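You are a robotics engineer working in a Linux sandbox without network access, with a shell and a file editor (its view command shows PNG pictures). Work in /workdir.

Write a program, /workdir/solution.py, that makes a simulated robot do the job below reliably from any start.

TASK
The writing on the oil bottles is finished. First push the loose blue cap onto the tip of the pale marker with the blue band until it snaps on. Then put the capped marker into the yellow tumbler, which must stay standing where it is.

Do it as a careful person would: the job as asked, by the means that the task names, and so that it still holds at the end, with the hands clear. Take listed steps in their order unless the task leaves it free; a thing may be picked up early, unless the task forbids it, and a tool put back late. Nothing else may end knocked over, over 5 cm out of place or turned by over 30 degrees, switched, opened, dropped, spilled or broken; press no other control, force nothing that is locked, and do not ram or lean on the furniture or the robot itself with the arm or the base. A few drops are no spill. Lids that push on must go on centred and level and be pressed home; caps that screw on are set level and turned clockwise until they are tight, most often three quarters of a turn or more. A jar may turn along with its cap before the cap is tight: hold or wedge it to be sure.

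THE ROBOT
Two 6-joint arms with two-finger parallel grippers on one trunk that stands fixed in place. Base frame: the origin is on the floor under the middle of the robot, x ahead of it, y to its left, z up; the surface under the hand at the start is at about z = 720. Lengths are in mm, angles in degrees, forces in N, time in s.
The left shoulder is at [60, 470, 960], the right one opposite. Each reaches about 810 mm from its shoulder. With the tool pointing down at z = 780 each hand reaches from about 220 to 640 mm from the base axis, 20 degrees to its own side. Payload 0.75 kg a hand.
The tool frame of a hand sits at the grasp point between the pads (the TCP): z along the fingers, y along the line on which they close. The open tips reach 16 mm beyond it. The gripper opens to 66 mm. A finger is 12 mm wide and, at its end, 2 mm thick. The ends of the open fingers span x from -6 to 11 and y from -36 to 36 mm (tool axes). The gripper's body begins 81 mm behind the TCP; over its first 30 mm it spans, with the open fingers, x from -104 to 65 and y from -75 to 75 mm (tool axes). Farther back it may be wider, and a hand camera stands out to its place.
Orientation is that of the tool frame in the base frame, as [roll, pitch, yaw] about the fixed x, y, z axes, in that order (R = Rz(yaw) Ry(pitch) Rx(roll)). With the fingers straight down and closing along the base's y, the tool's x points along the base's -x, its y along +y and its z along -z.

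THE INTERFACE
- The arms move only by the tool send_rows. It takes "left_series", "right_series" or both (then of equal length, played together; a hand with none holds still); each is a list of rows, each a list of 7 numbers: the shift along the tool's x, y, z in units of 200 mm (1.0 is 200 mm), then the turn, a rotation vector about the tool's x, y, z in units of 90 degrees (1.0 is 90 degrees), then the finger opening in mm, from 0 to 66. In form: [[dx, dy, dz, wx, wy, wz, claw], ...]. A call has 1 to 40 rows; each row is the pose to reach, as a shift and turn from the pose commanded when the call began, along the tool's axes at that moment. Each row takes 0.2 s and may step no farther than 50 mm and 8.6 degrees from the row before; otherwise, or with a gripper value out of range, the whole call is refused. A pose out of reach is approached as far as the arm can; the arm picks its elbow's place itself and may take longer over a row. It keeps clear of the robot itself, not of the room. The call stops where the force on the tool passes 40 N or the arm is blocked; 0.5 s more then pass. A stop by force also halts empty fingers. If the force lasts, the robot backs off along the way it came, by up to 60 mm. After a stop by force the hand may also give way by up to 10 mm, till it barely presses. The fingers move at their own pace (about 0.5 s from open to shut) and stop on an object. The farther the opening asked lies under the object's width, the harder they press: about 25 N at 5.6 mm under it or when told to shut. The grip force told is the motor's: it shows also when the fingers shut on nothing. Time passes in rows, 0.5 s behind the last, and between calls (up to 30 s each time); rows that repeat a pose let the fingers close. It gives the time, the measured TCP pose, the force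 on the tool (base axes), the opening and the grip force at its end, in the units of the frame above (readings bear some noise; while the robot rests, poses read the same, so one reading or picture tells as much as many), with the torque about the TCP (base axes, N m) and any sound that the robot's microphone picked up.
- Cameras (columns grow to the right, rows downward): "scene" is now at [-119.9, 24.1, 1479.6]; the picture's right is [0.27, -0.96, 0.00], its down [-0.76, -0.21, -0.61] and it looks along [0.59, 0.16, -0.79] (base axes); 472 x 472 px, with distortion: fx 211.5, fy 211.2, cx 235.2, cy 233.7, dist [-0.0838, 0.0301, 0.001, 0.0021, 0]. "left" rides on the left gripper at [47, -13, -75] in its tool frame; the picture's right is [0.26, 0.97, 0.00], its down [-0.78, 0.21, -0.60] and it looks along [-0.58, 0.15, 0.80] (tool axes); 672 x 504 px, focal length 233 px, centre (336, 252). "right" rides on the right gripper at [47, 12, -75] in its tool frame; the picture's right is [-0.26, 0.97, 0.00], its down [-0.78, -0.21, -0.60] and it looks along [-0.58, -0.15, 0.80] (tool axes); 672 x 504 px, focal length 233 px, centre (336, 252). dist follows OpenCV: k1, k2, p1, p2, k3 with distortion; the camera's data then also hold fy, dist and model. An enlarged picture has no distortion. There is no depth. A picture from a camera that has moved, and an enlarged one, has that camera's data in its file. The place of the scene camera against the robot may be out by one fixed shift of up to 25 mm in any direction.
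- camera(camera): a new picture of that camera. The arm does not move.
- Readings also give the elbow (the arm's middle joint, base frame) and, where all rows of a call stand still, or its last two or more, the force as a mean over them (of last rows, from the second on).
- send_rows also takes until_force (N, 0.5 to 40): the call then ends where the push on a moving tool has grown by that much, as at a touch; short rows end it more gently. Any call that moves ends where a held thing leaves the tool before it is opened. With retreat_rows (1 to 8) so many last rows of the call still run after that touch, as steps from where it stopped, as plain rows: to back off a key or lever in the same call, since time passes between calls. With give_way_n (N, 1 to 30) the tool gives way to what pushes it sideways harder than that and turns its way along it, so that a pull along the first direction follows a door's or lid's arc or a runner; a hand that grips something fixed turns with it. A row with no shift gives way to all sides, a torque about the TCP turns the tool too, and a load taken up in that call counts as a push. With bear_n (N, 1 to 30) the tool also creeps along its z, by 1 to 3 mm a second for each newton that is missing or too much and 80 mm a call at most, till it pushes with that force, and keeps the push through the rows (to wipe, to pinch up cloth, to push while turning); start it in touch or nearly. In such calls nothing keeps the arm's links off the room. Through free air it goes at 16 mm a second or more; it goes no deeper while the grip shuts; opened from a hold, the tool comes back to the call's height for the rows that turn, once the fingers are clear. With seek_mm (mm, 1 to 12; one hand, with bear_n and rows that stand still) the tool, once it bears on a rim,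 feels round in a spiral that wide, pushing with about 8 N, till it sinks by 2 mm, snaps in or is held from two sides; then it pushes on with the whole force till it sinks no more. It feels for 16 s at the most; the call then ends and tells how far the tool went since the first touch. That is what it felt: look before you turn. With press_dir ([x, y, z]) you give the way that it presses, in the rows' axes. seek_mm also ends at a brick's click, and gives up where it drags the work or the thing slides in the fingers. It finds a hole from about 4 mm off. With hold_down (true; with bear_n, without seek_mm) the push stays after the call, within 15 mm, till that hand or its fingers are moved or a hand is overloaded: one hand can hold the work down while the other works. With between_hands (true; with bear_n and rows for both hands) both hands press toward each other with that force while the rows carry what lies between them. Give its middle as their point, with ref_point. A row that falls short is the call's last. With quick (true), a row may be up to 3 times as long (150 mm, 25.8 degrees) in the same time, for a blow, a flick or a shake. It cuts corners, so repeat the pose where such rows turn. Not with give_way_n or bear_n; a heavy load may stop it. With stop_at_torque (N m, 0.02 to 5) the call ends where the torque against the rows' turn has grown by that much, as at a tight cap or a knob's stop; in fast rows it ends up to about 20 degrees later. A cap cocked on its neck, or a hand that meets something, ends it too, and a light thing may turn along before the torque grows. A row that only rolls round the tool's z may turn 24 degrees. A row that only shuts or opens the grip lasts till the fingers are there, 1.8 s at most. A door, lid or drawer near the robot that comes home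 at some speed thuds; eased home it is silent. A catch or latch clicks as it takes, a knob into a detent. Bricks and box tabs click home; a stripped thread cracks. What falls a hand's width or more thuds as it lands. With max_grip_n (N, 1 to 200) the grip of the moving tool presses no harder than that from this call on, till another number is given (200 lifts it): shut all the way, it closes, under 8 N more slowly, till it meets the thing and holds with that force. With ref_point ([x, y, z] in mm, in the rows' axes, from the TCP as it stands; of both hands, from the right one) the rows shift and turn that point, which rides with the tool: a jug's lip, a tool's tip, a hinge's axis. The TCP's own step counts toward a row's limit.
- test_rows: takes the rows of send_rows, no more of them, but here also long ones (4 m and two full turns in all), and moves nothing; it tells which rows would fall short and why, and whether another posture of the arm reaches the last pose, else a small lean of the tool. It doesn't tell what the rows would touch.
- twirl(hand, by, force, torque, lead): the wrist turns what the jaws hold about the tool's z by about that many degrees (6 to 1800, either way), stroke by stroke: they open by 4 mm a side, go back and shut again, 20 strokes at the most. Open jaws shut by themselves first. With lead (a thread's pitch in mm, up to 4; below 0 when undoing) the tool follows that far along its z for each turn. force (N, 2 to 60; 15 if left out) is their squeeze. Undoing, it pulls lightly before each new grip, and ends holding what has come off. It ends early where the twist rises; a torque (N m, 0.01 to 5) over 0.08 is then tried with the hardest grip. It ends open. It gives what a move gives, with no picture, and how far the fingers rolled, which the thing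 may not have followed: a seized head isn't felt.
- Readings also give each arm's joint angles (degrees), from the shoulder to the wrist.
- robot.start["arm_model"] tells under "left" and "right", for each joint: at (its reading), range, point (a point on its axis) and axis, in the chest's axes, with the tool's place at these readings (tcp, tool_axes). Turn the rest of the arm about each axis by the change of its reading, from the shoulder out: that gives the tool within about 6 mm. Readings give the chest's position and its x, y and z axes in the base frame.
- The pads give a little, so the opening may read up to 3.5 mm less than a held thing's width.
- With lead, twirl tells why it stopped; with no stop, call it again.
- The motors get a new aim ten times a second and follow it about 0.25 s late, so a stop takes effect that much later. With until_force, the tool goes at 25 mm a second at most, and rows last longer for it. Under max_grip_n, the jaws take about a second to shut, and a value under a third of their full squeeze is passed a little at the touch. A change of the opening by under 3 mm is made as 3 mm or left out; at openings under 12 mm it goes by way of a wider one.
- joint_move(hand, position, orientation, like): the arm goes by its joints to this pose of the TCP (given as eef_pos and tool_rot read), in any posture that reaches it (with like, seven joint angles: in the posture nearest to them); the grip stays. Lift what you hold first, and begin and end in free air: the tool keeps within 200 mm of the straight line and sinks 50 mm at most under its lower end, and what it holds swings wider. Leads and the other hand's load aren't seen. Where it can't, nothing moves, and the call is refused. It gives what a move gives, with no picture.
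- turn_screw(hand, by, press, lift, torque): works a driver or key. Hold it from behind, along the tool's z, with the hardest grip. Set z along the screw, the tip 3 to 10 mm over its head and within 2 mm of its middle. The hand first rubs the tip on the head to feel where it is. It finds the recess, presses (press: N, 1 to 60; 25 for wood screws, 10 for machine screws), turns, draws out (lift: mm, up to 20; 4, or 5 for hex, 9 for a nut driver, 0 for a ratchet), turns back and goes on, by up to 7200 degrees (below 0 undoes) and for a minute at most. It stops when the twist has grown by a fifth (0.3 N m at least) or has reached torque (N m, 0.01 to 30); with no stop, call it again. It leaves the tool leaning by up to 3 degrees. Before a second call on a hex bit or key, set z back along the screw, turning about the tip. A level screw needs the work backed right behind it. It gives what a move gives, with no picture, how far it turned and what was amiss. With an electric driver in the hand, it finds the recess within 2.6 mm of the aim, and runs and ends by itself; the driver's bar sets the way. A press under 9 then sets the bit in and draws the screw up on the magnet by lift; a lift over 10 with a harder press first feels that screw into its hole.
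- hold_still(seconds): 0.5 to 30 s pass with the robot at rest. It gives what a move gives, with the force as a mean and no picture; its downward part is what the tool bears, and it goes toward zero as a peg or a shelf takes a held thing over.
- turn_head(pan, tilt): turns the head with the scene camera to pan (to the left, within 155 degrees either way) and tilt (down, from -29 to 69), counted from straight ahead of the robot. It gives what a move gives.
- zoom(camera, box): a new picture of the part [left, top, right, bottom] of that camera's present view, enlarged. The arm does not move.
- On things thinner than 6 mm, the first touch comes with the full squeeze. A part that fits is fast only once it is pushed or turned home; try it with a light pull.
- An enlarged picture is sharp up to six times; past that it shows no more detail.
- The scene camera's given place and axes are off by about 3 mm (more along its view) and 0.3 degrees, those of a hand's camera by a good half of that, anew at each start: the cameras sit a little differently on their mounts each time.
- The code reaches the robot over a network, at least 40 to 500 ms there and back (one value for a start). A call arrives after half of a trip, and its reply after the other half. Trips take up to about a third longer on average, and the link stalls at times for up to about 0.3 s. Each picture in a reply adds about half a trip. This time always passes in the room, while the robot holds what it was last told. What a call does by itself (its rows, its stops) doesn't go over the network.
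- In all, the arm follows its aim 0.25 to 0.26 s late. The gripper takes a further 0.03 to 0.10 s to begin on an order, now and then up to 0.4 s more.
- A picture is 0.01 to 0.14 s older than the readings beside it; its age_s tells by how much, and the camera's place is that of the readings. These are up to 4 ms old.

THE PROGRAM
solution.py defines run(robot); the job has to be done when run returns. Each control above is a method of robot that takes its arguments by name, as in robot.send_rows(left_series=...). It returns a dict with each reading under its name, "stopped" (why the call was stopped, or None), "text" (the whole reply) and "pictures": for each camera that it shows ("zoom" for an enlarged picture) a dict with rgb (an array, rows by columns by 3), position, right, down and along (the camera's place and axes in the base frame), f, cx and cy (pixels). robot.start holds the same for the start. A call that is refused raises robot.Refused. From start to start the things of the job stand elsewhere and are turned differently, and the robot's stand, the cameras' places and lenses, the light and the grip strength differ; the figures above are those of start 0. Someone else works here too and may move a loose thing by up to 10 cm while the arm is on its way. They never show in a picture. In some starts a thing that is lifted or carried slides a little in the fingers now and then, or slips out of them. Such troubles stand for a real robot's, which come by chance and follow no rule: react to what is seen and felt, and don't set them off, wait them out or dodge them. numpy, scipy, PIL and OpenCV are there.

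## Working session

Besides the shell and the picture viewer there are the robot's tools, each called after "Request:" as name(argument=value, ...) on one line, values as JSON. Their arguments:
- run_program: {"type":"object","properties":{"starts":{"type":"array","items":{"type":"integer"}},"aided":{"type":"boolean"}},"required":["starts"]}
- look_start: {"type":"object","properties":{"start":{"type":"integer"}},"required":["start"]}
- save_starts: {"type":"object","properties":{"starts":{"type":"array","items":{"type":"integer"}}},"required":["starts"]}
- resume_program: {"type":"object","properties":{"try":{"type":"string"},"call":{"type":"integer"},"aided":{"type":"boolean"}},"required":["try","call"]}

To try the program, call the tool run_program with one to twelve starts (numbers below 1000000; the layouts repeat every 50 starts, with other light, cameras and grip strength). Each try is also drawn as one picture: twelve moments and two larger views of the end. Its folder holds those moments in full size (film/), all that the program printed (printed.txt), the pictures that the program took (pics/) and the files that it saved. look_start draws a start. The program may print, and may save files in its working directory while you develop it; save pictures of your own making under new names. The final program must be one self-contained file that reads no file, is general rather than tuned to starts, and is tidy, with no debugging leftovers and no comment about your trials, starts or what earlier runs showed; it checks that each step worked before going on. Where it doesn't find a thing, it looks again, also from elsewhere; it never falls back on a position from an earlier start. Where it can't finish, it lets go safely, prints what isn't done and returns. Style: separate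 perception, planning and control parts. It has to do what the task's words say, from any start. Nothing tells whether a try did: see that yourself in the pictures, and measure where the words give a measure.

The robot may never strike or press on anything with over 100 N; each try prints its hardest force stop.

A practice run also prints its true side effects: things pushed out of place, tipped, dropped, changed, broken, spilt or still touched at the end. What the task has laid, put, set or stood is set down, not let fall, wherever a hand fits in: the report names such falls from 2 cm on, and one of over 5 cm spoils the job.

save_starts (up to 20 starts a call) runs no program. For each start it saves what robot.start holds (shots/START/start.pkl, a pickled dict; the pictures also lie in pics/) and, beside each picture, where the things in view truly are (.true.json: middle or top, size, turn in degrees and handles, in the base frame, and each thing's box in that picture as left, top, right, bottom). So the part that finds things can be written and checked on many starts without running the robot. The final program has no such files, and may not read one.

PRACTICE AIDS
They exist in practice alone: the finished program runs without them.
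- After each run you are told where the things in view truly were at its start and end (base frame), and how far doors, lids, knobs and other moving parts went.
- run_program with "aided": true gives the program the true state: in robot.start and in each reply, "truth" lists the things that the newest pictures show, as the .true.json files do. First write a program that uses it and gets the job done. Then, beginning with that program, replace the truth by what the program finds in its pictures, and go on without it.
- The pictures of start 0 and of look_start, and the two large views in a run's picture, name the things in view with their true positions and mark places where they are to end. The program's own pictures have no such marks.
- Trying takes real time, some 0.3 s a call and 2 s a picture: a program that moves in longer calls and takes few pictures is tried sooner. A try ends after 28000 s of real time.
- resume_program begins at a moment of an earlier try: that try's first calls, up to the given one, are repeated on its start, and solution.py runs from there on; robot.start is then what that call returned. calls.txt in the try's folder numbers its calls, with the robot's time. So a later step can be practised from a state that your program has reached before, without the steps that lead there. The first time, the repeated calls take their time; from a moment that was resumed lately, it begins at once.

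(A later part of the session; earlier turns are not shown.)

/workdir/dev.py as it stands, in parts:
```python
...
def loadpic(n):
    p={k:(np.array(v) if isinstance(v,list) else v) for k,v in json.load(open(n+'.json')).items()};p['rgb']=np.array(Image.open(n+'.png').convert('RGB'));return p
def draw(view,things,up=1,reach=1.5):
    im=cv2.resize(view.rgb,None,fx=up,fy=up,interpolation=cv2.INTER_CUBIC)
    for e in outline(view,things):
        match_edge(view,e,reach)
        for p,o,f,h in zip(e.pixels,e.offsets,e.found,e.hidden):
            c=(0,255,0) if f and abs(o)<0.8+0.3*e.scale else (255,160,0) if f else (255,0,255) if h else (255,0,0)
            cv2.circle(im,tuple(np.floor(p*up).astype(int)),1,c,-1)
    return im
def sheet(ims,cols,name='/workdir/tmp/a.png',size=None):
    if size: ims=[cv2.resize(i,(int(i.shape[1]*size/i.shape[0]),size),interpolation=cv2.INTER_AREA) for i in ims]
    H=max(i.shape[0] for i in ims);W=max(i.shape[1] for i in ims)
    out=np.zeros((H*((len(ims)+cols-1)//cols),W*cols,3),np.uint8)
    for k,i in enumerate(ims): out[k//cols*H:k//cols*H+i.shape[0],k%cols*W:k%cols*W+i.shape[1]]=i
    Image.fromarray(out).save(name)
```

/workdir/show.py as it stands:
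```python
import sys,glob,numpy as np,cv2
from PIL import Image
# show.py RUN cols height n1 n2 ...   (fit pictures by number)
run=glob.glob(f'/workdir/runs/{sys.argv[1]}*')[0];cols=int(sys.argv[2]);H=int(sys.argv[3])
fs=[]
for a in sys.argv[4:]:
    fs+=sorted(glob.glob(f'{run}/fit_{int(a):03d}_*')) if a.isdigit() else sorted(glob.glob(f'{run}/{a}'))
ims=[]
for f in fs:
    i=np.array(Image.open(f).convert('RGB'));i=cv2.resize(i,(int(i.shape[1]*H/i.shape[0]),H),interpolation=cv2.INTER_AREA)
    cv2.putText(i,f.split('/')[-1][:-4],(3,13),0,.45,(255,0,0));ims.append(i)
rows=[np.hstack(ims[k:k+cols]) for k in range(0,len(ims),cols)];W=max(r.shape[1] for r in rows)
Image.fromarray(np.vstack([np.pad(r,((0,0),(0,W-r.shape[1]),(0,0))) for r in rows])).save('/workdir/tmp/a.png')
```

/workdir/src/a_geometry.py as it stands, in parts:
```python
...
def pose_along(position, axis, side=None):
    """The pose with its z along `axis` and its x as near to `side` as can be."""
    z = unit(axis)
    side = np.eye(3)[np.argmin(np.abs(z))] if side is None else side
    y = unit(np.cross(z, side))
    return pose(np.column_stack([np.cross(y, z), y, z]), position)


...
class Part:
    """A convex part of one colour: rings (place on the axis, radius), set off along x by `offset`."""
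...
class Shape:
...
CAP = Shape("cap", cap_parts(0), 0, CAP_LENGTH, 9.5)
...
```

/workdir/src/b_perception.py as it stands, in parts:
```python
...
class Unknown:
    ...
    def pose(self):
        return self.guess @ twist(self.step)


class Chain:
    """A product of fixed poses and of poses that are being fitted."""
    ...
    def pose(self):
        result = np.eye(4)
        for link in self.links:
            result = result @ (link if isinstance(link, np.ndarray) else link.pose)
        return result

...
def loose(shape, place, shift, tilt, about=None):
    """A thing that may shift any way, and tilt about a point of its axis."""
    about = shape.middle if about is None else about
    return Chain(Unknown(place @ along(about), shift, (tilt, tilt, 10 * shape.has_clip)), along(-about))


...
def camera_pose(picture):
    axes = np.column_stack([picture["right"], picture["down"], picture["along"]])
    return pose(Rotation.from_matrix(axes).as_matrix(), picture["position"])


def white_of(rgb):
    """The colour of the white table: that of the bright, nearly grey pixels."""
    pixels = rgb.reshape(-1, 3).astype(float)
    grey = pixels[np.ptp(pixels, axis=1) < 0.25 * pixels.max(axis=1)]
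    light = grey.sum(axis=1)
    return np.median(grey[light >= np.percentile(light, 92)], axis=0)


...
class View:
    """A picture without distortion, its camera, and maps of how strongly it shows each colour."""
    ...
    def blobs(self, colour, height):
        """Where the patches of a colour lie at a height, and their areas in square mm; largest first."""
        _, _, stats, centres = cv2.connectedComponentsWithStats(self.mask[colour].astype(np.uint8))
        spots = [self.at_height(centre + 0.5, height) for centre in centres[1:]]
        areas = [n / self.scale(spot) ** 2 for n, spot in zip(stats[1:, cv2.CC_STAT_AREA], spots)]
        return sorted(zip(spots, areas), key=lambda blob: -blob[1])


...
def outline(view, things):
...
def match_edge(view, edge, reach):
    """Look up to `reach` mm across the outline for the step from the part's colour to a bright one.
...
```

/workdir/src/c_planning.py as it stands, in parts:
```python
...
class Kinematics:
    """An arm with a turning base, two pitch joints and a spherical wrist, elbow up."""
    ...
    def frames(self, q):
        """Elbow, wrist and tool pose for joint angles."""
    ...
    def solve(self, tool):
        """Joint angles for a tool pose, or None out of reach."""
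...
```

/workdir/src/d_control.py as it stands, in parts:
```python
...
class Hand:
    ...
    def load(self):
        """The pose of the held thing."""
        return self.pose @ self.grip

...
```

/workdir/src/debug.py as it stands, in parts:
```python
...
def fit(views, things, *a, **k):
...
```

```bash
cd /workdir; cat runs/009_start0/printed.txt | head -42; python show.py 009 1 500 1 2
```

```text
3 mouth [ 1.1 -1.9 25.9] tilt [-0.5  0.3] F 1.8 -8.1 [-1.7  1.9  2.8] [-5.7 -7.9 -4.1] [ 0.1 -0.9 -0.2 -0.1  0.1 -0. ] [ 0.4 -2.  -0.8  0.5  0.1  0.1]
3 mouth [ 1.9 -2.2 27.8] tilt [-0.4  0.4] F 3.5 -10.4 [-2.   3.6  2.7] [ -4.8 -10.3  -3.4] [-0.  -0.9 -0.1 -0.1 -0.  -0. ] [ 0.5 -1.9 -0.8  0.5  0.2  0.1]
3 mouth [ 3.5 -1.9 27.5] tilt [-0.5  0.7] F 3.7 -12.3 [-0.8  3.7  2.5] [ -6.2 -12.1  -1.8] [-0.2 -0.9 -0.2 -0.2  0.  -0.1] [ 0.8 -1.7 -1.1  0.6  0.1  0.2]
3 mouth [ 5.2 -2.  27.6] tilt [-0.5  1. ] F 4.5 -15.6 [0.5 4.5 2.7] [ -7.2 -15.4   0.6] [-0.4 -0.9 -0.2 -0.5 -0.1 -0.1] [ 1.  -1.5 -1.1  0.5  0.1  0.2]
3 mouth [ 6.7 -1.9 28.1] tilt [-0.6  1.4] F 5.4 -17.4 [0.9 5.4 3.7] [ -8.1 -17.1   1.5] [-0.5 -0.9 -0.2 -0.7 -0.2 -0.1] [ 1.1 -1.3 -1.1  0.5  0.2  0.1]
3 mouth [ 8.  -1.8 28.5] tilt [-0.7  1.7] F 6.7 -20.0 [1.8 6.7 3.4] [ -9.2 -19.7   2.9] [-0.7 -1.  -0.1 -0.8 -0.4 -0.1] [ 1.3 -1.2 -1.2  0.6  0.2  0.1]
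3 mouth [ 9.8 -1.9 29. ] tilt [-0.8  1.8] F 8.1 -23.8 [0.7 8.1 3.5] [ -9.2 -23.5   5.2] [-0.9 -1.  -0.2 -1.  -0.4 -0.2] [ 1.5 -1.  -1.1  0.7  0.3 -0. ]
3 mouth [10.4 -1.8 29.1] tilt [-0.8  2. ] F 10.4 -24.4 [ 2.3 10.3  3.7] [-10.1 -24.    5.9] [-1.  -1.  -0.2 -1.3 -0.5 -0.2] [ 1.7 -1.  -1.2  0.7  0.2  0. ]
3 mouth [11.5 -1.7 29.7] tilt [-1.   2.4] F 11.1 -25.3 [ 2.2 11.   4.4] [-10.6 -24.9   5.6] [-1.2 -0.9 -0.2 -1.4 -0.5 -0.2] [ 1.9 -0.8 -1.4  0.6  0.3 -0.1]
3 mouth [11.7 -1.7 30. ] tilt [-1.2  2.6] F 12.2 -28.1 [ 2.9 12.1  4.1] [-10.4 -27.7   7.2] [-1.4 -1.  -0.1 -1.7 -0.7 -0.2] [ 2.  -1.  -1.1  0.7  0.3  0. ]
3 mouth [12.4 -1.3 30.3] tilt [-1.2  2.8] F 13.4 -28.9 [ 2.7 13.3  4.4] [-10.5 -28.5   7.3] [-1.5 -1.  -0.2 -1.9 -0.7 -0.2] [ 2.2 -0.9 -1.4  0.7  0.1  0.1]
3 mouth [12.4 -1.2 33.3] tilt [-1.2  3. ] F 13.2 -29.2 [ 2.8 13.1  3.9] [-10.4 -28.8   6.6] [-1.5 -1.  -0.3 -1.9 -0.7 -0.2] [ 2.1 -0.9 -1.4  0.3  0.2  0.2]
3 mouth [13.1 -1.5 36.2] tilt [-1.3  3. ] F 15.1 -29.5 [ 1.3 15.1  2.8] [-10.2 -29.1   6.6] [-1.5 -1.  -0.4 -1.9 -0.6 -0.2] [ 2.1 -0.8 -1.4  0.6  0.3  0.1]
3 mouth [12.9 -1.3 38.7] tilt [-1.3  3. ] F 14.1 -29.4 [ 1.9 14.1  4.5] [ -9.7 -29.1   5.4] [-1.5 -1.  -0.4 -1.9 -0.7 -0.2] [ 2.2 -0.8 -1.5  0.6  0.2  0. ]
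3 mouth [12.3 -1.2 41.3] tilt [-1.4  3. ] F 14.5 -28.3 [ 1.6 14.5  3.7] [-10.2 -27.9   6.2] [-1.5 -1.  -0.3 -1.9 -0.7 -0.2] [ 2.1 -0.9 -1.5  0.5  0.1  0.2]
3 mouth [12.1 -0.9 42.3] tilt [-1.5  3.3] F 17.2 -32.4 [ 1.5 17.2  3.8] [-10.1 -32.1   5.8] [-1.7 -1.  -0.3 -2.1 -0.8 -0.2] [ 2.3 -0.9 -1.5  0.5  0.2  0.2]
  fit 1 watch_joint ['marker', 'cap'] agree [[6, 24], [27, 56], [2, 44]] differ [[120, 24], [30, 15], [62, 2]]
   left grip step [ 2.9 -0.9 -0.4  0.8 -2.5  0.2] offsets [ 0.4 -0.2 -0.4  1.9  0.2  1.3  7.2 -1.   1.6]
   right grip step [ 0.7 -0.7 -0.6 -2.8 -0.8  0.5] offsets [ 0.1  0.  -0.4 -1.8 -0.6  0.2  7.2  7.3 -0.7]
  mouth [10.7  2.1 41. ] tilt [-1.5  4. ]
-3 mouth [12.7 -0.3 50.6] tilt [-1.1  3.7] F 14.1 -11.2 [-1.1 14.2  4.9] [  1.1 -11.2   0.1] [-1.4 -1.  -0.5 -1.7 -0.6 -0.1] [ 1.4 -1.2 -0.6  0.   0.6 -0. ]
-3 mouth [12.3 -0.1 51.1] tilt [-1.1  3.2] F 13.9 -4.3 [-1.8 14.   3.1] [ 6.6 -4.5 -3.6] [-1.2 -1.  -0.4 -1.5 -0.7 -0.1] [ 1.2 -1.4 -0.2  0.1  0.6 -0.2]
-3 mouth [12.1  0.4 51.2] tilt [-0.9  2.9] F 10.7 -0.1 [-2.3 10.8  2.2] [ 7.5 -0.4 -5.7] [-0.9 -1.  -0.4 -1.4 -0.6  0. ] [ 1.  -1.6 -0.1 -0.1  0.3 -0.1]
-3 mouth [12.4  0.  51.4] tilt [-0.8  2.4] F 11.0 0.5 [-2.1 11.1  0.3] [ 8.3  0.2 -4.9] [-0.8 -1.1 -0.4 -1.3 -0.7 -0.1] [ 0.7 -1.8  0.2 -0.2  0.3 -0.2]
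-3 mouth [12.4  0.2 51.4] tilt [-0.7  2.1] F 8.9 4.8 [-2.8  9.   0.3] [ 9.2  4.5 -7.1] [-0.6 -1.1 -0.5 -1.2 -0.5 -0. ] [ 0.5 -2.   0.4 -0.3  0.2 -0.3]
-3 mouth [12.2 -0.  51.7] tilt [-0.5  2. ] F 7.9 6.7 [-4.4  8.1  0.1] [ 9.8  6.3 -7.5] [-0.4 -1.1 -0.4 -1.  -0.4  0.2] [ 0.3 -2.   0.4 -0.4  0.1 -0.2]
-3 mouth [12.3 -0.4 51.7] tilt [-0.4  1.6] F 6.5 8.1 [-4.2  6.6 -0.7] [ 8.6  7.8 -7.1] [-0.2 -1.1 -0.4 -0.7 -0.2  0.2] [ 0.2 -2.   0.5 -0.2  0.1 -0.3]
-3 mouth [12.5 -0.6 51.8] tilt [-0.3  1.3] F 5.6 9.5 [-4.9  5.8 -0.6] [ 9.   9.2 -7.4] [-0.  -1.1 -0.4 -0.5 -0.1  0.1] [-0.1 -1.9  0.5 -0.4  0.2 -0.3]
-3 mouth [12.6 -0.3 51.6] tilt [-0.2  1. ] F 4.5 11.7 [-6.3  4.7 -0.7] [ 9.  11.4 -8.9] [ 0.2 -1.1 -0.5 -0.3  0.   0.1] [-0.2 -1.9  0.5 -0.3  0.3 -0.4]
-3 mouth [12.4 -0.5 51.7] tilt [-0.1  0.8] F 3.5 12.9 [-5.8  3.7 -1.4] [ 9.4 12.6 -8.1] [ 0.4 -1.2 -0.3 -0.1  0.   0.2] [-0.5 -2.   0.7 -0.4  0.3 -0.4]
-3 mouth [12.1 -0.4 51.4] tilt [0.1 0.6] F 1.8 14.8 [-6.8  2.  -1.2] [10.  14.4 -8.9] [ 0.5 -1.2 -0.3  0.2  0.   0.3] [-0.7 -1.9  0.6 -0.4  0.3 -0.4]
-3 mouth [12.2 -0.3 51.8] tilt [0.2 0.2] F 0.1 17.0 [-5.4  0.3 -2.1] [ 9.3 16.7 -9. ] [ 0.7 -1.1 -0.3  0.4  0.1  0.3] [-0.8 -1.9  0.8 -0.3  0.4 -0.6]
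-3 mouth [12.1 -0.6 51.5] tilt [ 0.4 -0.1] F -0.4 18.5 [-7.5 -0.2 -2.3] [ 8.6 18.2 -9.3] [ 0.9 -1.2 -0.2  0.7  0.2  0.3] [-1.  -1.9  0.7 -0.4  0.3 -0.4]
-3 mouth [12.5 -0.8 51.7] tilt [ 0.5 -0.4] F -3.6 20.7 [-7.6 -3.3 -1.6] [10.8 20.3 -8.8] [ 1.1 -1.3 -0.2  0.9  0.3  0.2] [-1.3 -1.8  0.6 -0.5  0.4 -0.4]
-3 mouth [12.7 -0.7 50.7] tilt [ 0.6 -0.7] F -4.6 22.7 [-7.1 -4.4 -2.1] [ 8.7 22.4 -8.7] [ 1.3 -1.2 -0.3  1.1  0.5  0.2] [-1.4 -1.7  0.6 -0.4  0.4 -0.4]
   >> 35 send_rows None ['heard: pop']
-3 mouth [ 8.4 -2.6 32.1] tilt [-0.2  1.1] F 0.6 8.1 [-2.2  0.7 -0.2] [ 7.2  7.8 -8. ] [ 0.2 -1.2 -0.1  0.   0.2  0.3] [-0.2 -1.8  0.1 -0.   0.5 -0.3]
-3 mouth [ 8.3 -1.3 28.8] tilt [-0.2  1.1] F -0.1 7.6 [-1.5 -0.1 -0.4] [ 6.8  7.3 -8. ] [ 0.2 -1.2 -0.1  0.   0.1  0.3] [-0.1 -2.   0.4  0.2  0.5 -0.4]
-3 mouth [ 7.4 -1.5 26.2] tilt [-0.2  1.1] F 0.7 7.5 [-1.8  0.8 -0.3] [ 8.5  7.2 -8.3] [ 0.2 -1.2 -0.1  0.   0.2  0.3] [-0.1 -2.1  0.5  0.1  0.5 -0.5]
-3 mouth [ 5.4 -1.9 22.8] tilt [-0.3  1.2] F 0.4 8.2 [-1.7  0.5  0.1] [  7.5   7.9 -10.3] [ 0.2 -1.2 -0.1  0.   0.2  0.3] [-0.2 -2.2  0.3  0.   0.6 -0.4]
-3 mouth [ 4.8 -1.1 19.4] tilt [-0.3  1.1] F 0.0 8.8 [-1.7  0.1 -1. ] [  9.    8.5 -11.9] [ 0.2 -1.2 -0.1  0.   0.2  0.3] [-0.1 -2.3  0.4  0.1  0.5 -0.5]
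-3 mouth [ 3.8 -1.6 15.5] tilt [-0.4  1.1] F 0.2 9.5 [-1.8  0.3 -0.6] [  9.    9.2 -11.5] [ 0.2 -1.2 -0.1  0.   0.2  0.2] [-0.  -2.3  0.3  0.2  0.5 -0.4]
```

View /workdir/tmp/a.png

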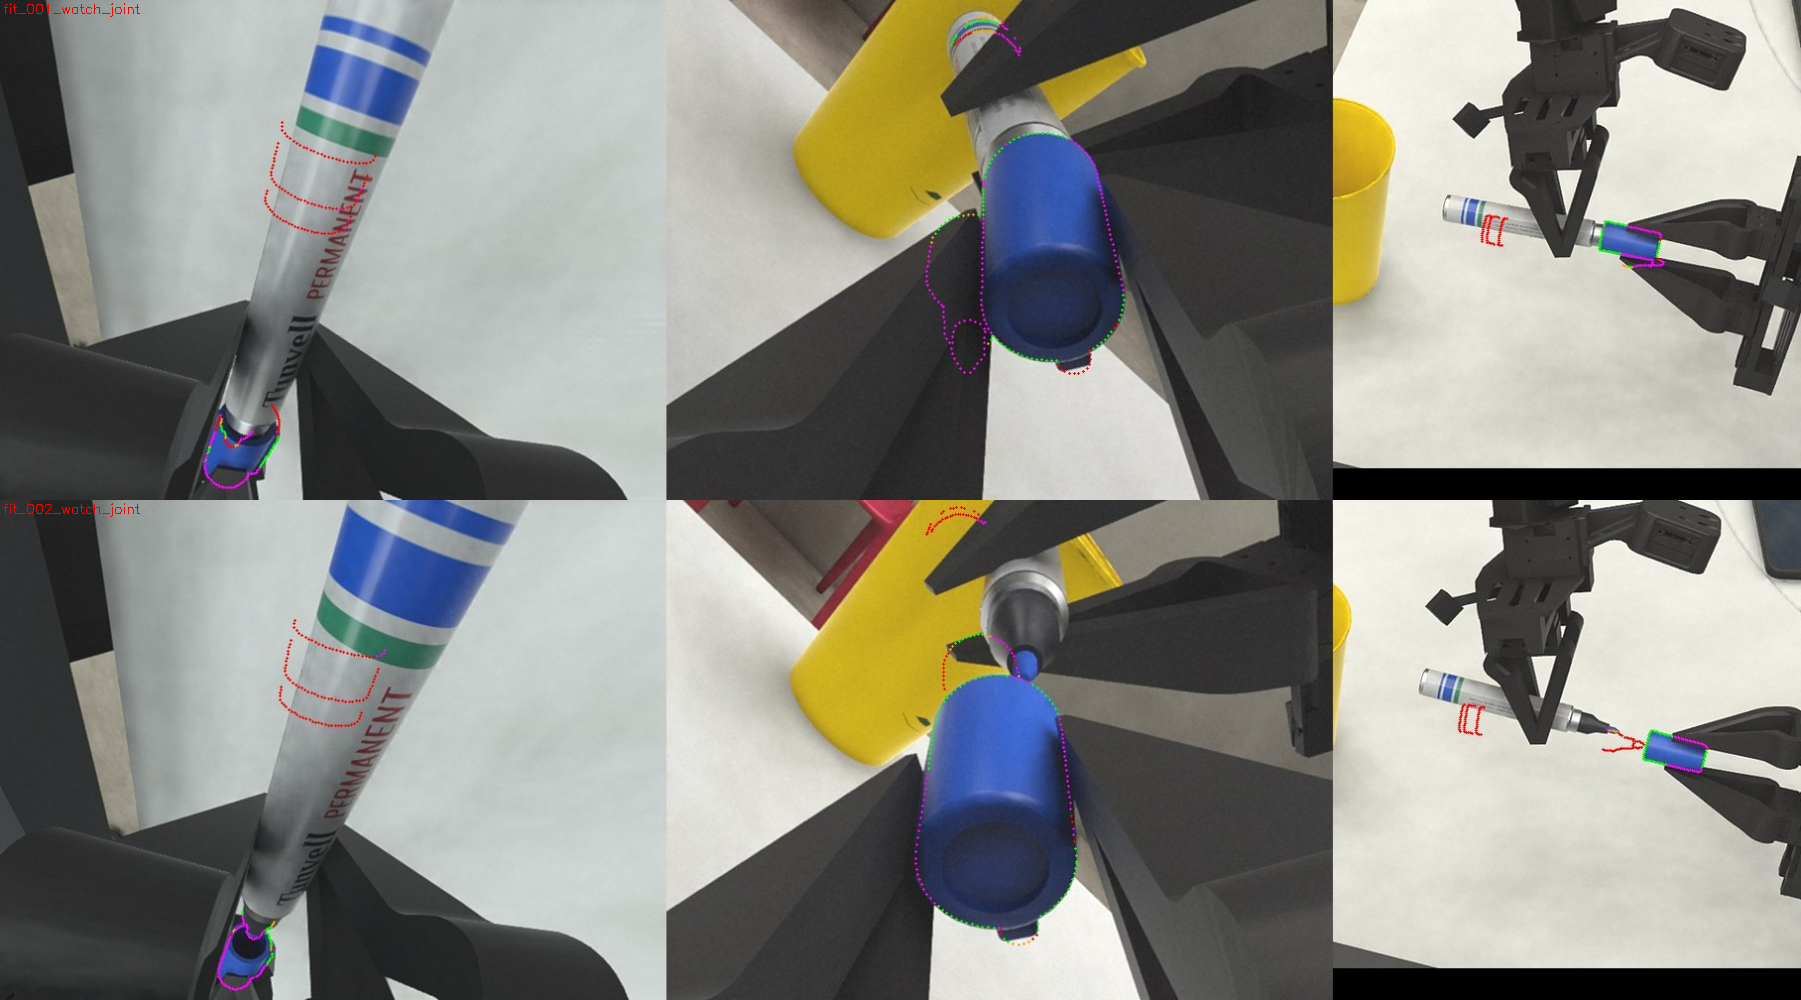

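```bash
cd /workdir && python - <<'EOF'
import pickle,numpy as np
np.set_printoptions(precision=2,suppress=True,linewidth=200)
L=pickle.load(open('/workdir/runs/009_start0/log.pkl','rb'))
for e in L:
    if 'heard' in e['reply'].get('text',''): print(e['n'],e['name'],e['reply']['text'][-200:])
print(L[16]['reply'])
exec(open('/workdir/dev.py').read())
st=pickle.load(open('/workdir/runs/008_start0/start.pkl','rb'))
for si,side in enumerate(('left','right')):
    arm=Kinematics(st['arm_model'][side],np.array(st['chest position']))
    A=[];B=[]
    for e in L:
        r=e['reply']
        if e['name']!='send_rows': continue
        T=pose(Rotation.from_euler('xyz',r[side+'_tool_rot'],degrees=True).as_matrix(),r[side+'_eef_pos']);q=arm.solve(T)
        J=np.zeros((6,6))
        for k in range(6):
            T2=arm.frames(q+0.01*np.eye(6)[k])[2];J[:3,k]=(T2[:3,3]-T[:3,3])/1000/np.radians(.01);J[3:,k]=Rotation.from_matrix(T2[:3,:3]@T[:3,:3].T).as_rotvec()/np.radians(.01)
        tau=J.T@np.r_[r[side+'_force'],r[side+'_ft_torque']]
        A.append(q-e['cmd'][si]);B.append(tau)
    A=np.array(A);B=np.array(B)
    print(side)
    for a,b in list(zip(A,B))[::2]: print(a,b)
    print('slope Nm/deg',[np.polyfit(A[:,k],B[:,k],1).round(2) for k in range(6)])
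EOF
```

```text
35 send_rows ght joints allow a turn about the tool's z of: [220.0, -130.0]
chest position: [0.1, 0.1, 960.0]
chest axes: [[1.0, 0.0, 0.0], [0.0, 1.0, 0.0], [0.0, 0.0, 1.0]]
head pan, tilt: [15.5, 52.1]
heard: pop
{'stopped': None, 'text': '1.51 times; it has an f, cx and cy of its own', '1.51 times; it has an f, cx and cy of its own': ''}
left
[-0.12  0.87  0.24  0.11 -0.14  0.01] [-0.12 -1.36 -0.21 -0.18  0.39  0.06]
[ 0.15  0.89  0.24  0.2  -0.03  0.11] [ 0.94 -1.23 -0.05  0.06  0.33  0.  ]
[0.51 0.88 0.24 0.67 0.17 0.05] [ 2.21 -1.83 -0.36  0.37  0.3  -0.04]
[0.88 0.96 0.18 1.01 0.41 0.18] [ 2.94 -1.52  0.25  0.84  0.63 -0.01]
[1.17 0.94 0.24 1.41 0.52 0.24] [ 4.45 -1.84  0.32  1.37  0.8  -0.01]
[1.45 0.98 0.24 1.87 0.68 0.23] [ 5.39 -1.68  0.68  1.74  1.01 -0.01]
[1.48 0.96 0.39 1.92 0.59 0.17] [ 5.31 -0.57  1.79  2.03  1.44  0.03]
[1.52 1.03 0.33 1.93 0.73 0.17] [ 5.09 -1.05  1.42  2.06  1.45  0.14]
[1.41 0.99 0.52 1.68 0.61 0.15] [ 3.85 -1.38  1.71  1.83  1.92  0.1 ]
[ 0.94  1.02  0.45  1.43  0.63 -0.01] [2.1  0.22 2.38 1.43 2.06 0.07]
[0.61 1.08 0.45 1.19 0.48 0.05] [1.31 1.2  2.73 1.3  1.95 0.02]
[ 0.17  1.15  0.41  0.75  0.2  -0.19] [ 0.05  1.57  2.74  0.84  1.76 -0.03]
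[-0.21  1.12  0.45  0.27 -0.01 -0.15] [-1.42  1.5   2.7   0.33  1.79 -0.01]
[-0.5   1.16  0.33 -0.19 -0.05 -0.28] [-2.43  1.6   2.39 -0.11  1.54 -0.05]
[-0.9   1.19  0.23 -0.66 -0.2  -0.29] [-3.45  2.07  2.4  -0.35  1.39 -0.03]
[-1.27  1.15  0.3  -1.06 -0.5  -0.24] [-4.55  1.62  1.41 -0.94  0.86 -0.01]
[-0.2   1.24  0.08 -0.03 -0.15 -0.28] [-0.45  0.04  0.12 -0.21 -0.13 -0.06]
[-0.18  1.23  0.11 -0.03 -0.15 -0.25] [-0.4  -0.12  0.18 -0.22  0.05 -0.04]
[-0.17  1.22  0.13 -0.03 -0.16 -0.24] [-0.52  0.26  0.38 -0.18  0.05 -0.04]
[-0.16  1.22  0.13 -0.03 -0.15 -0.22] [-0.22  0.36  0.4  -0.11  0.02 -0.04]
slope Nm/deg [array([ 3.49, -0.07]), array([ 8.08, -8.83]), array([ 6.89, -0.62]), array([ 1.02, -0.02]), array([1.07, 0.74]), array([0.16, 0.  ])]
right
[-0.37  2.05  0.77 -0.48 -0.1  -0.12] [ 0.32  2.94  3.36 -1.37 -0.08 -0.04]
[-0.76  1.65  1.07 -0.58 -0.11 -0.19] [-0.71  2.08  3.58 -1.34  0.37 -0.1 ]
[-1.13  1.33  1.13 -0.53 -0.19 -0.08] [-1.37  0.9   4.01 -1.5   1.06 -0.12]
[-1.53  1.    1.15 -0.7  -0.33  0.01] [-2.9  -0.46  4.4  -1.39  1.76 -0.05]
[-1.86  0.8   1.37 -0.62 -0.32  0.1 ] [-2.67 -0.5   4.76 -1.62  1.95 -0.06]
[-2.25  0.9   1.37 -0.7  -0.1  -0.12] [-3.88 -1.22  4.8  -1.42  2.29 -0.08]
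[-2.14  0.77  1.43 -0.58 -0.27 -0.09] [-4.15 -0.86  5.01 -1.41  2.11 -0.11]
[-2.15  0.87  1.52 -0.54 -0.12 -0.21] [-3.72 -0.76  4.85 -1.42  2.09 -0.12]
[-1.4   1.21  0.56 -0.01 -0.6   0.04] [-4.24  1.03  2.06  0.31 -0.57  0.03]
[-0.98  1.63  0.11  0.12 -0.31  0.11] [-3.9   2.94  0.62  1.01 -2.13  0.03]
[-0.53  1.97 -0.41  0.26 -0.22  0.28] [-3.09  3.   -0.38  1.19 -2.28 -0.01]
[-0.15  2.01 -0.45  0.22 -0.12  0.29] [-1.89  2.82 -0.83  1.2  -2.3   0.05]
[ 0.24  1.9  -0.48  0.27 -0.26  0.36] [-0.96  3.52 -1.03  1.15 -2.71  0.09]
[ 0.67  1.94 -0.64  0.45 -0.31  0.38] [-0.54  3.19 -1.8   1.38 -2.76  0.11]
[ 1.03  1.89 -0.7   0.35 -0.28  0.39] [ 1.18  3.32 -2.02  1.14 -2.89  0.14]
[ 1.38  1.7  -0.64  0.37 -0.38  0.38] [ 2.38  2.65 -3.01  1.2  -2.79  0.11]
[ 0.06  1.96 -0.4  -0.16 -0.53  0.43] [-0.95  3.33 -0.34  0.81 -2.37  0.08]
[ 0.18  2.19 -0.32 -0.04 -0.56  0.45] [-1.05  4.32 -0.09  0.81 -2.9   0.03]
[ 0.01  2.34 -0.25 -0.23 -0.46  0.41] [-1.19  4.65 -0.4   1.   -3.19  0.08]
[ 0.08  2.36 -0.39 -0.19 -0.58  0.47] [-1.25  5.44  0.16  0.87 -3.46  0.07]
slope Nm/deg [array([ 1.39, -1.14]), array([ 3.61, -3.81]), array([3.16, 0.55]), array([2.91, 0.54]), array([7.33, 1.35]), array([ 0.31, -0.05])]
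```

```bash
cd /workdir && ls runs/008_start0/pics | head -100 | tr '\n' ' '; cat runs/008_start0/calls.txt | head -70 | tr '\n' ';'
```

```text
000_left.json 000_left.png 000_right.json 000_right.png 000_scene.json 000_scene.png 003_zoom.json 003_zoom.png 004_zoom.json 004_zoom.png 005_zoom.json 005_zoom.png 006_zoom.json 006_zoom.png 009_zoom.json 009_zoom.png 012_zoom.json 012_zoom.png 017_zoom.json 017_zoom.png 028_zoom.json 028_zoom.png 030_zoom.json 030_zoom.png 033_zoom.json 033_zoom.png 035_zoom.json 035_zoom.png 039_zoom.json 039_zoom.png 043_zoom.json 043_zoom.png 045_zoom.json 045_zoom.png 050_zoom.json 050_zoom.png 051_zoom.json 051_zoom.png 052_zoom.json 052_zoom.png 059_zoom.json 059_zoom.png 060_zoom.json 060_zoom.png 061_zoom.json 061_zoom.png 065_zoom.json 065_zoom.png 066_zoom.json 066_zoom.png 067_zoom.json 067_zoom.png 076_zoom.json 076_zoom.png 077_zoom.json 077_zoom.png 078_zoom.json 078_zoom.png 082_zoom.json 082_zoom.png 083_zoom.json 083_zoom.png 084_zoom.json 084_zoom.png 108_zoom.json 108_zoom.png 109_zoom.json 109_zoom.png 110_zoom.json 110_zoom.png 1 1.1 s joint_move;2 2.3 s joint_move;3 2.8 s zoom;4 3.4 s zoom;5 4.0 s zoom;6 5.7 s zoom;7 10.2 s send_rows;8 10.7 s zoom;9 13.1 s send_rows;10 13.6 s zoom;11 15.7 s send_rows;12 16.9 s send_rows;13 18.1 s send_rows;14 18.6 s zoom;15 20.4 s send_rows;16 21.6 s send_rows;17 22.7 s send_rows;18 23.9 s send_rows;19 25.0 s send_rows;20 26.1 s send_rows;21 27.3 s send_rows;22 29.2 s send_rows;23 29.6 s zoom;24 32.3 s send_rows;25 32.7 s zoom;26 36.8 s send_rows;27 37.2 s zoom;28 39.8 s send_rows;29 40.2 s zoom;30 42.2 s send_rows;31 43.4 s send_rows;32 43.8 s zoom;33 45.6 s send_rows;34 47.3 s send_rows;35 47.7 s zoom;36 50.1 s send_rows;37 50.5 s zoom;38 55.4 s send_rows;39 62.3 s send_rows;40 62.7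 s zoom;41 63.3 s zoom;42 64.0 s zoom;43 66.3 s send_rows;44 67.5 s send_rows;45 68.6 s send_rows;46 69.8 s send_rows;47 71.1 s send_rows;48 71.6 s zoom;49 72.2 s zoom;50 72.9 s zoom;51 75.0 s send_rows;52 76.2 s send_rows;53 76.7 s zoom;54 77.3 s zoom;55 77.9 s zoom;56 79.9 s send_rows;57 81.1 s send_rows;58 82.2 s send_rows;59 83.4 s send_rows;60 84.5 s send_rows;61 85.6 s send_rows;62 86.0 s zoom;63 86.6 s zoom;64 87.2 s zoom;65 89.2 s hold_still;66 91.2 s send_rows;67 91.7 s zoom;68 92.3 s zoom;69 93.1 s zoom;70 95.0 s hold_still;
```

```bash
cd /workdir && cat > tmp/e8.py <<'EOF'
exec(open('/workdir/dev.py').read())
ims=[]
for run,n,box in (('007_start0',None,None),):
    pass
P='/workdir/runs/008_start0/pics/'
a=np.array(Image.open(P+'052_zoom.png').convert('RGB'));b=np.array(Image.open(P+'110_zoom.png').convert('RGB'));c=np.array(Image.open(P+'084_zoom.png').convert('RGB'))
f=lambda i:cv2.resize(i[170:320,100:420],None,fx=5,fy=5,interpolation=cv2.INTER_CUBIC)
sheet([f(a),f(b)],1)
print(json.load(open(P+'110_zoom.json')))
EOF
python tmp/e8.py
```

```text
{'position': [-119.9, 24.1, 1479.6], 'right': [0.2666, -0.9638, 0.0], 'down': [-0.7609, -0.2104, -0.6139], 'along': [0.5917, 0.1636, -0.7894], 'f': 1265.6, 'cx': 55.8, 'cy': 216.2, 'age_s': 0.102}
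```

View /workdir/tmp/a.png

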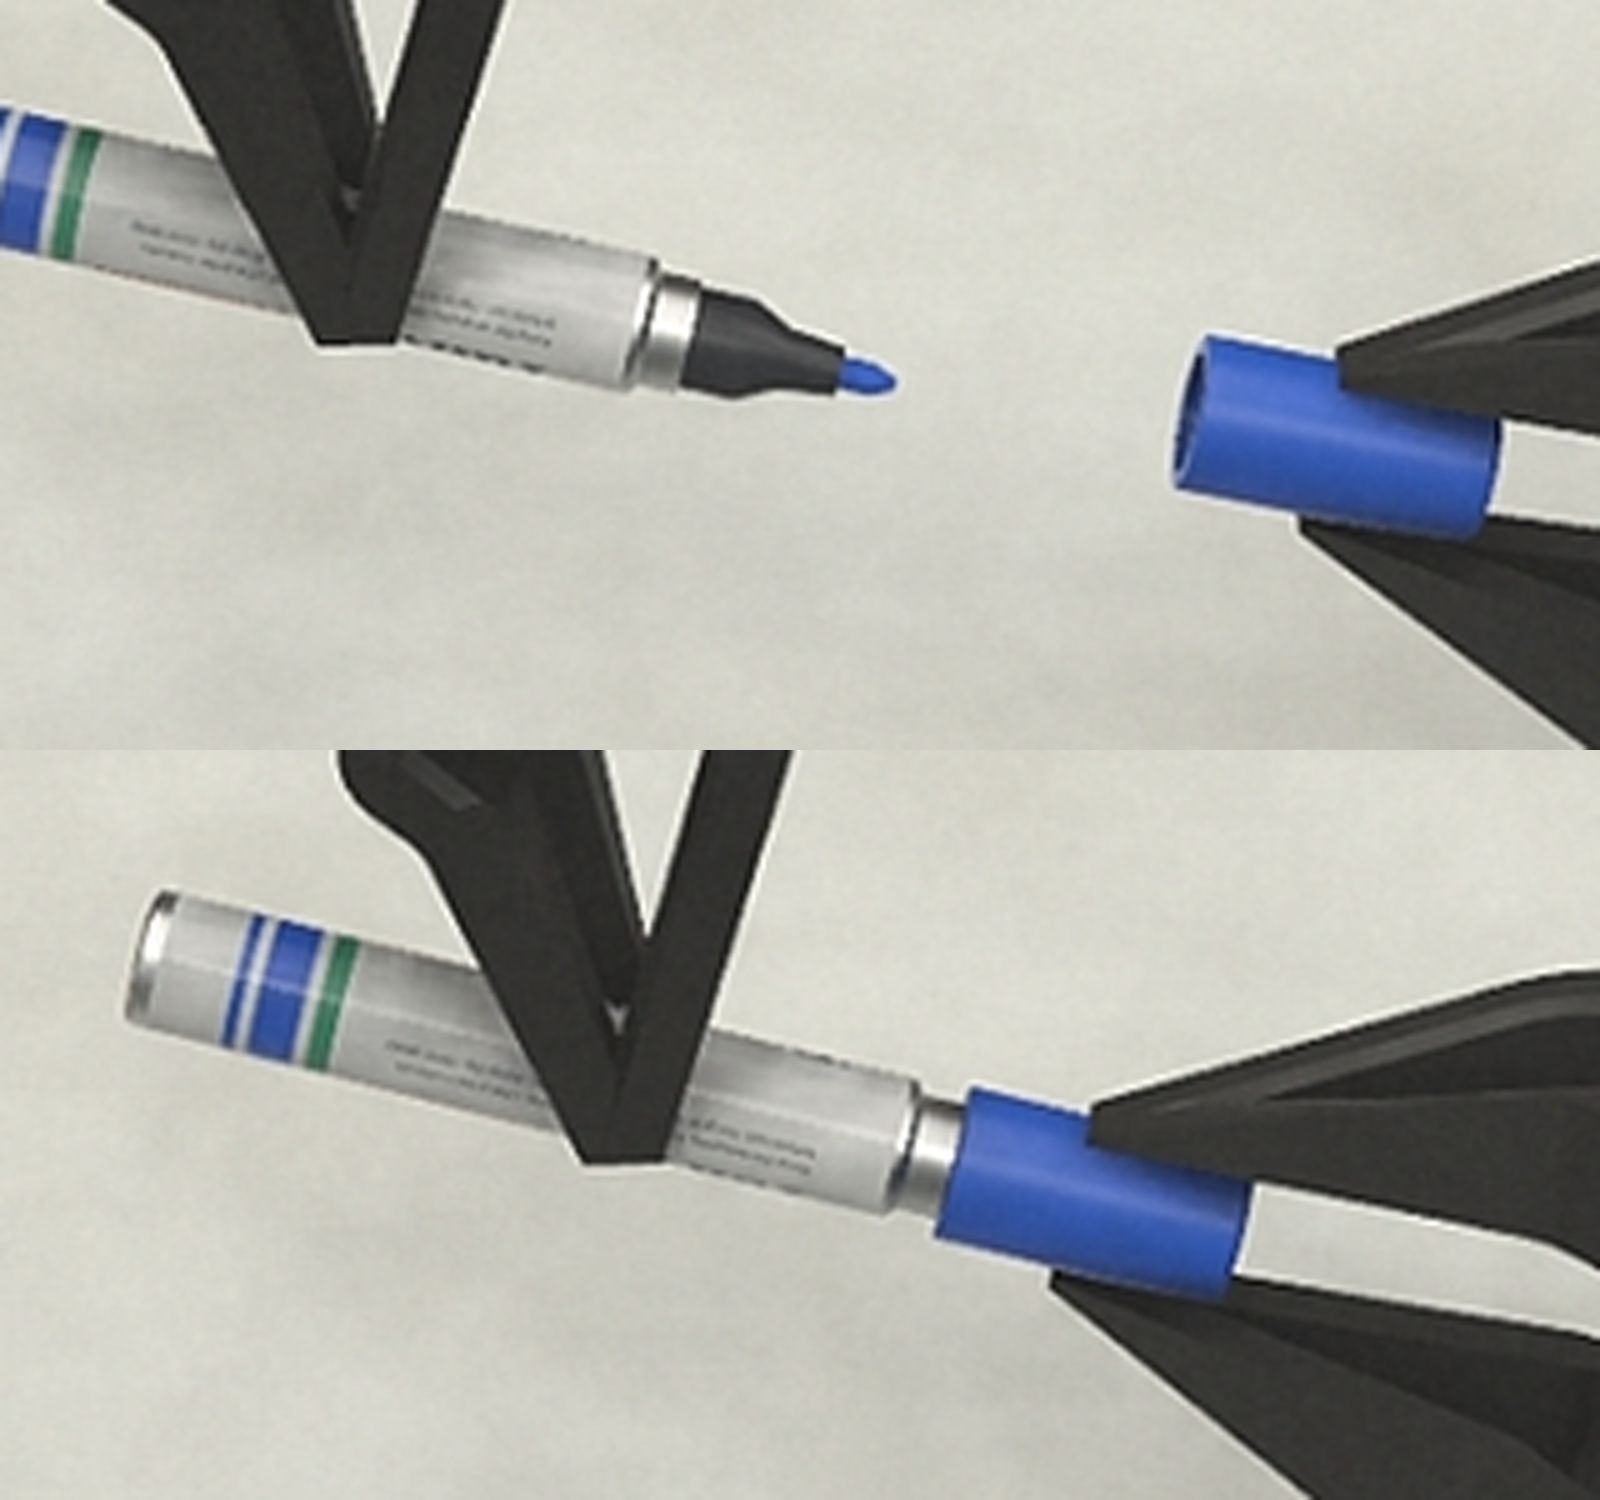

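```bash
cd /workdir && cat > tmp/e9.py <<'EOF'
exec(open('/workdir/dev.py').read())
P='/workdir/runs/008_start0/pics/'
st=pickle.load(open('/workdir/runs/008_start0/start.pkl','rb'));white=white_of(st['pictures']['right']['rgb'])
pics=[loadpic(P+n+'_zoom') for n in ('035','039')]
def shape(rc,rt,rm,off,cr,c0,c1): return Shape('cap',(Part('blue',((0,rc),(1.2,rt),(36,rm))),Part('blue',((c0,cr),(c1,cr)),offset=off)),0,36,9.5)
base=[8.0,8.8,9.5,10.2,2.2,2,27]
V=[View(p,white,Chain(camera_pose(p))) for p in pics]
G=[]
for v in V:
    spot=v.blobs('blue',738)[0][0];pl=pose_along(np.r_[spot[:2],756],-Z,-Y)
    ch=loose(CAP,pl,10,4);fit([v],[(CAP,ch)],search=10);G.append(ch.pose)
def score(p,show=False):
    S=shape(*p);t=0;ims=[]
    for v,g in zip(V,G):
        ch=loose(S,g,3,1.5);fit([v],[(S,ch)],reaches=(1.5,1,.8))
        for e in outline(v,[(S,ch.pose)]):
            match_edge(v,e,1.5);o=np.where(e.found,np.abs(e.offsets)/e.scale,.6);t+=np.minimum(o,.6).mean()*(1 if len(o)>40 else .25)
        ims.append(draw(v,[(S,ch.pose)],2))
    if show: sheet(ims,2,size=800)
    return t
best=score(base);print(best)
for it in range(3):
    for k,d in ((0,.25),(1,.15),(3,.3),(4,.25),(5,1)):
        for sg in (1,-1):
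            while True:
                p=list(base);p[k]+=sg*d;s=score(p)
                if s<best-1e-3: best,base=s,p
                else: break
    print(best,np.round(base,2))
score(base,True)
EOF
python tmp/e9.py
```

```text
0.42749274354442013
0.33091491822665686 [ 8.5   8.65  9.5   9.9   2.2   2.   27.  ]
0.33091491822665686 [ 8.5   8.65  9.5   9.9   2.2   2.   27.  ]
0.33091491822665686 [ 8.5   8.65  9.5   9.9   2.2   2.   27.  ]
```

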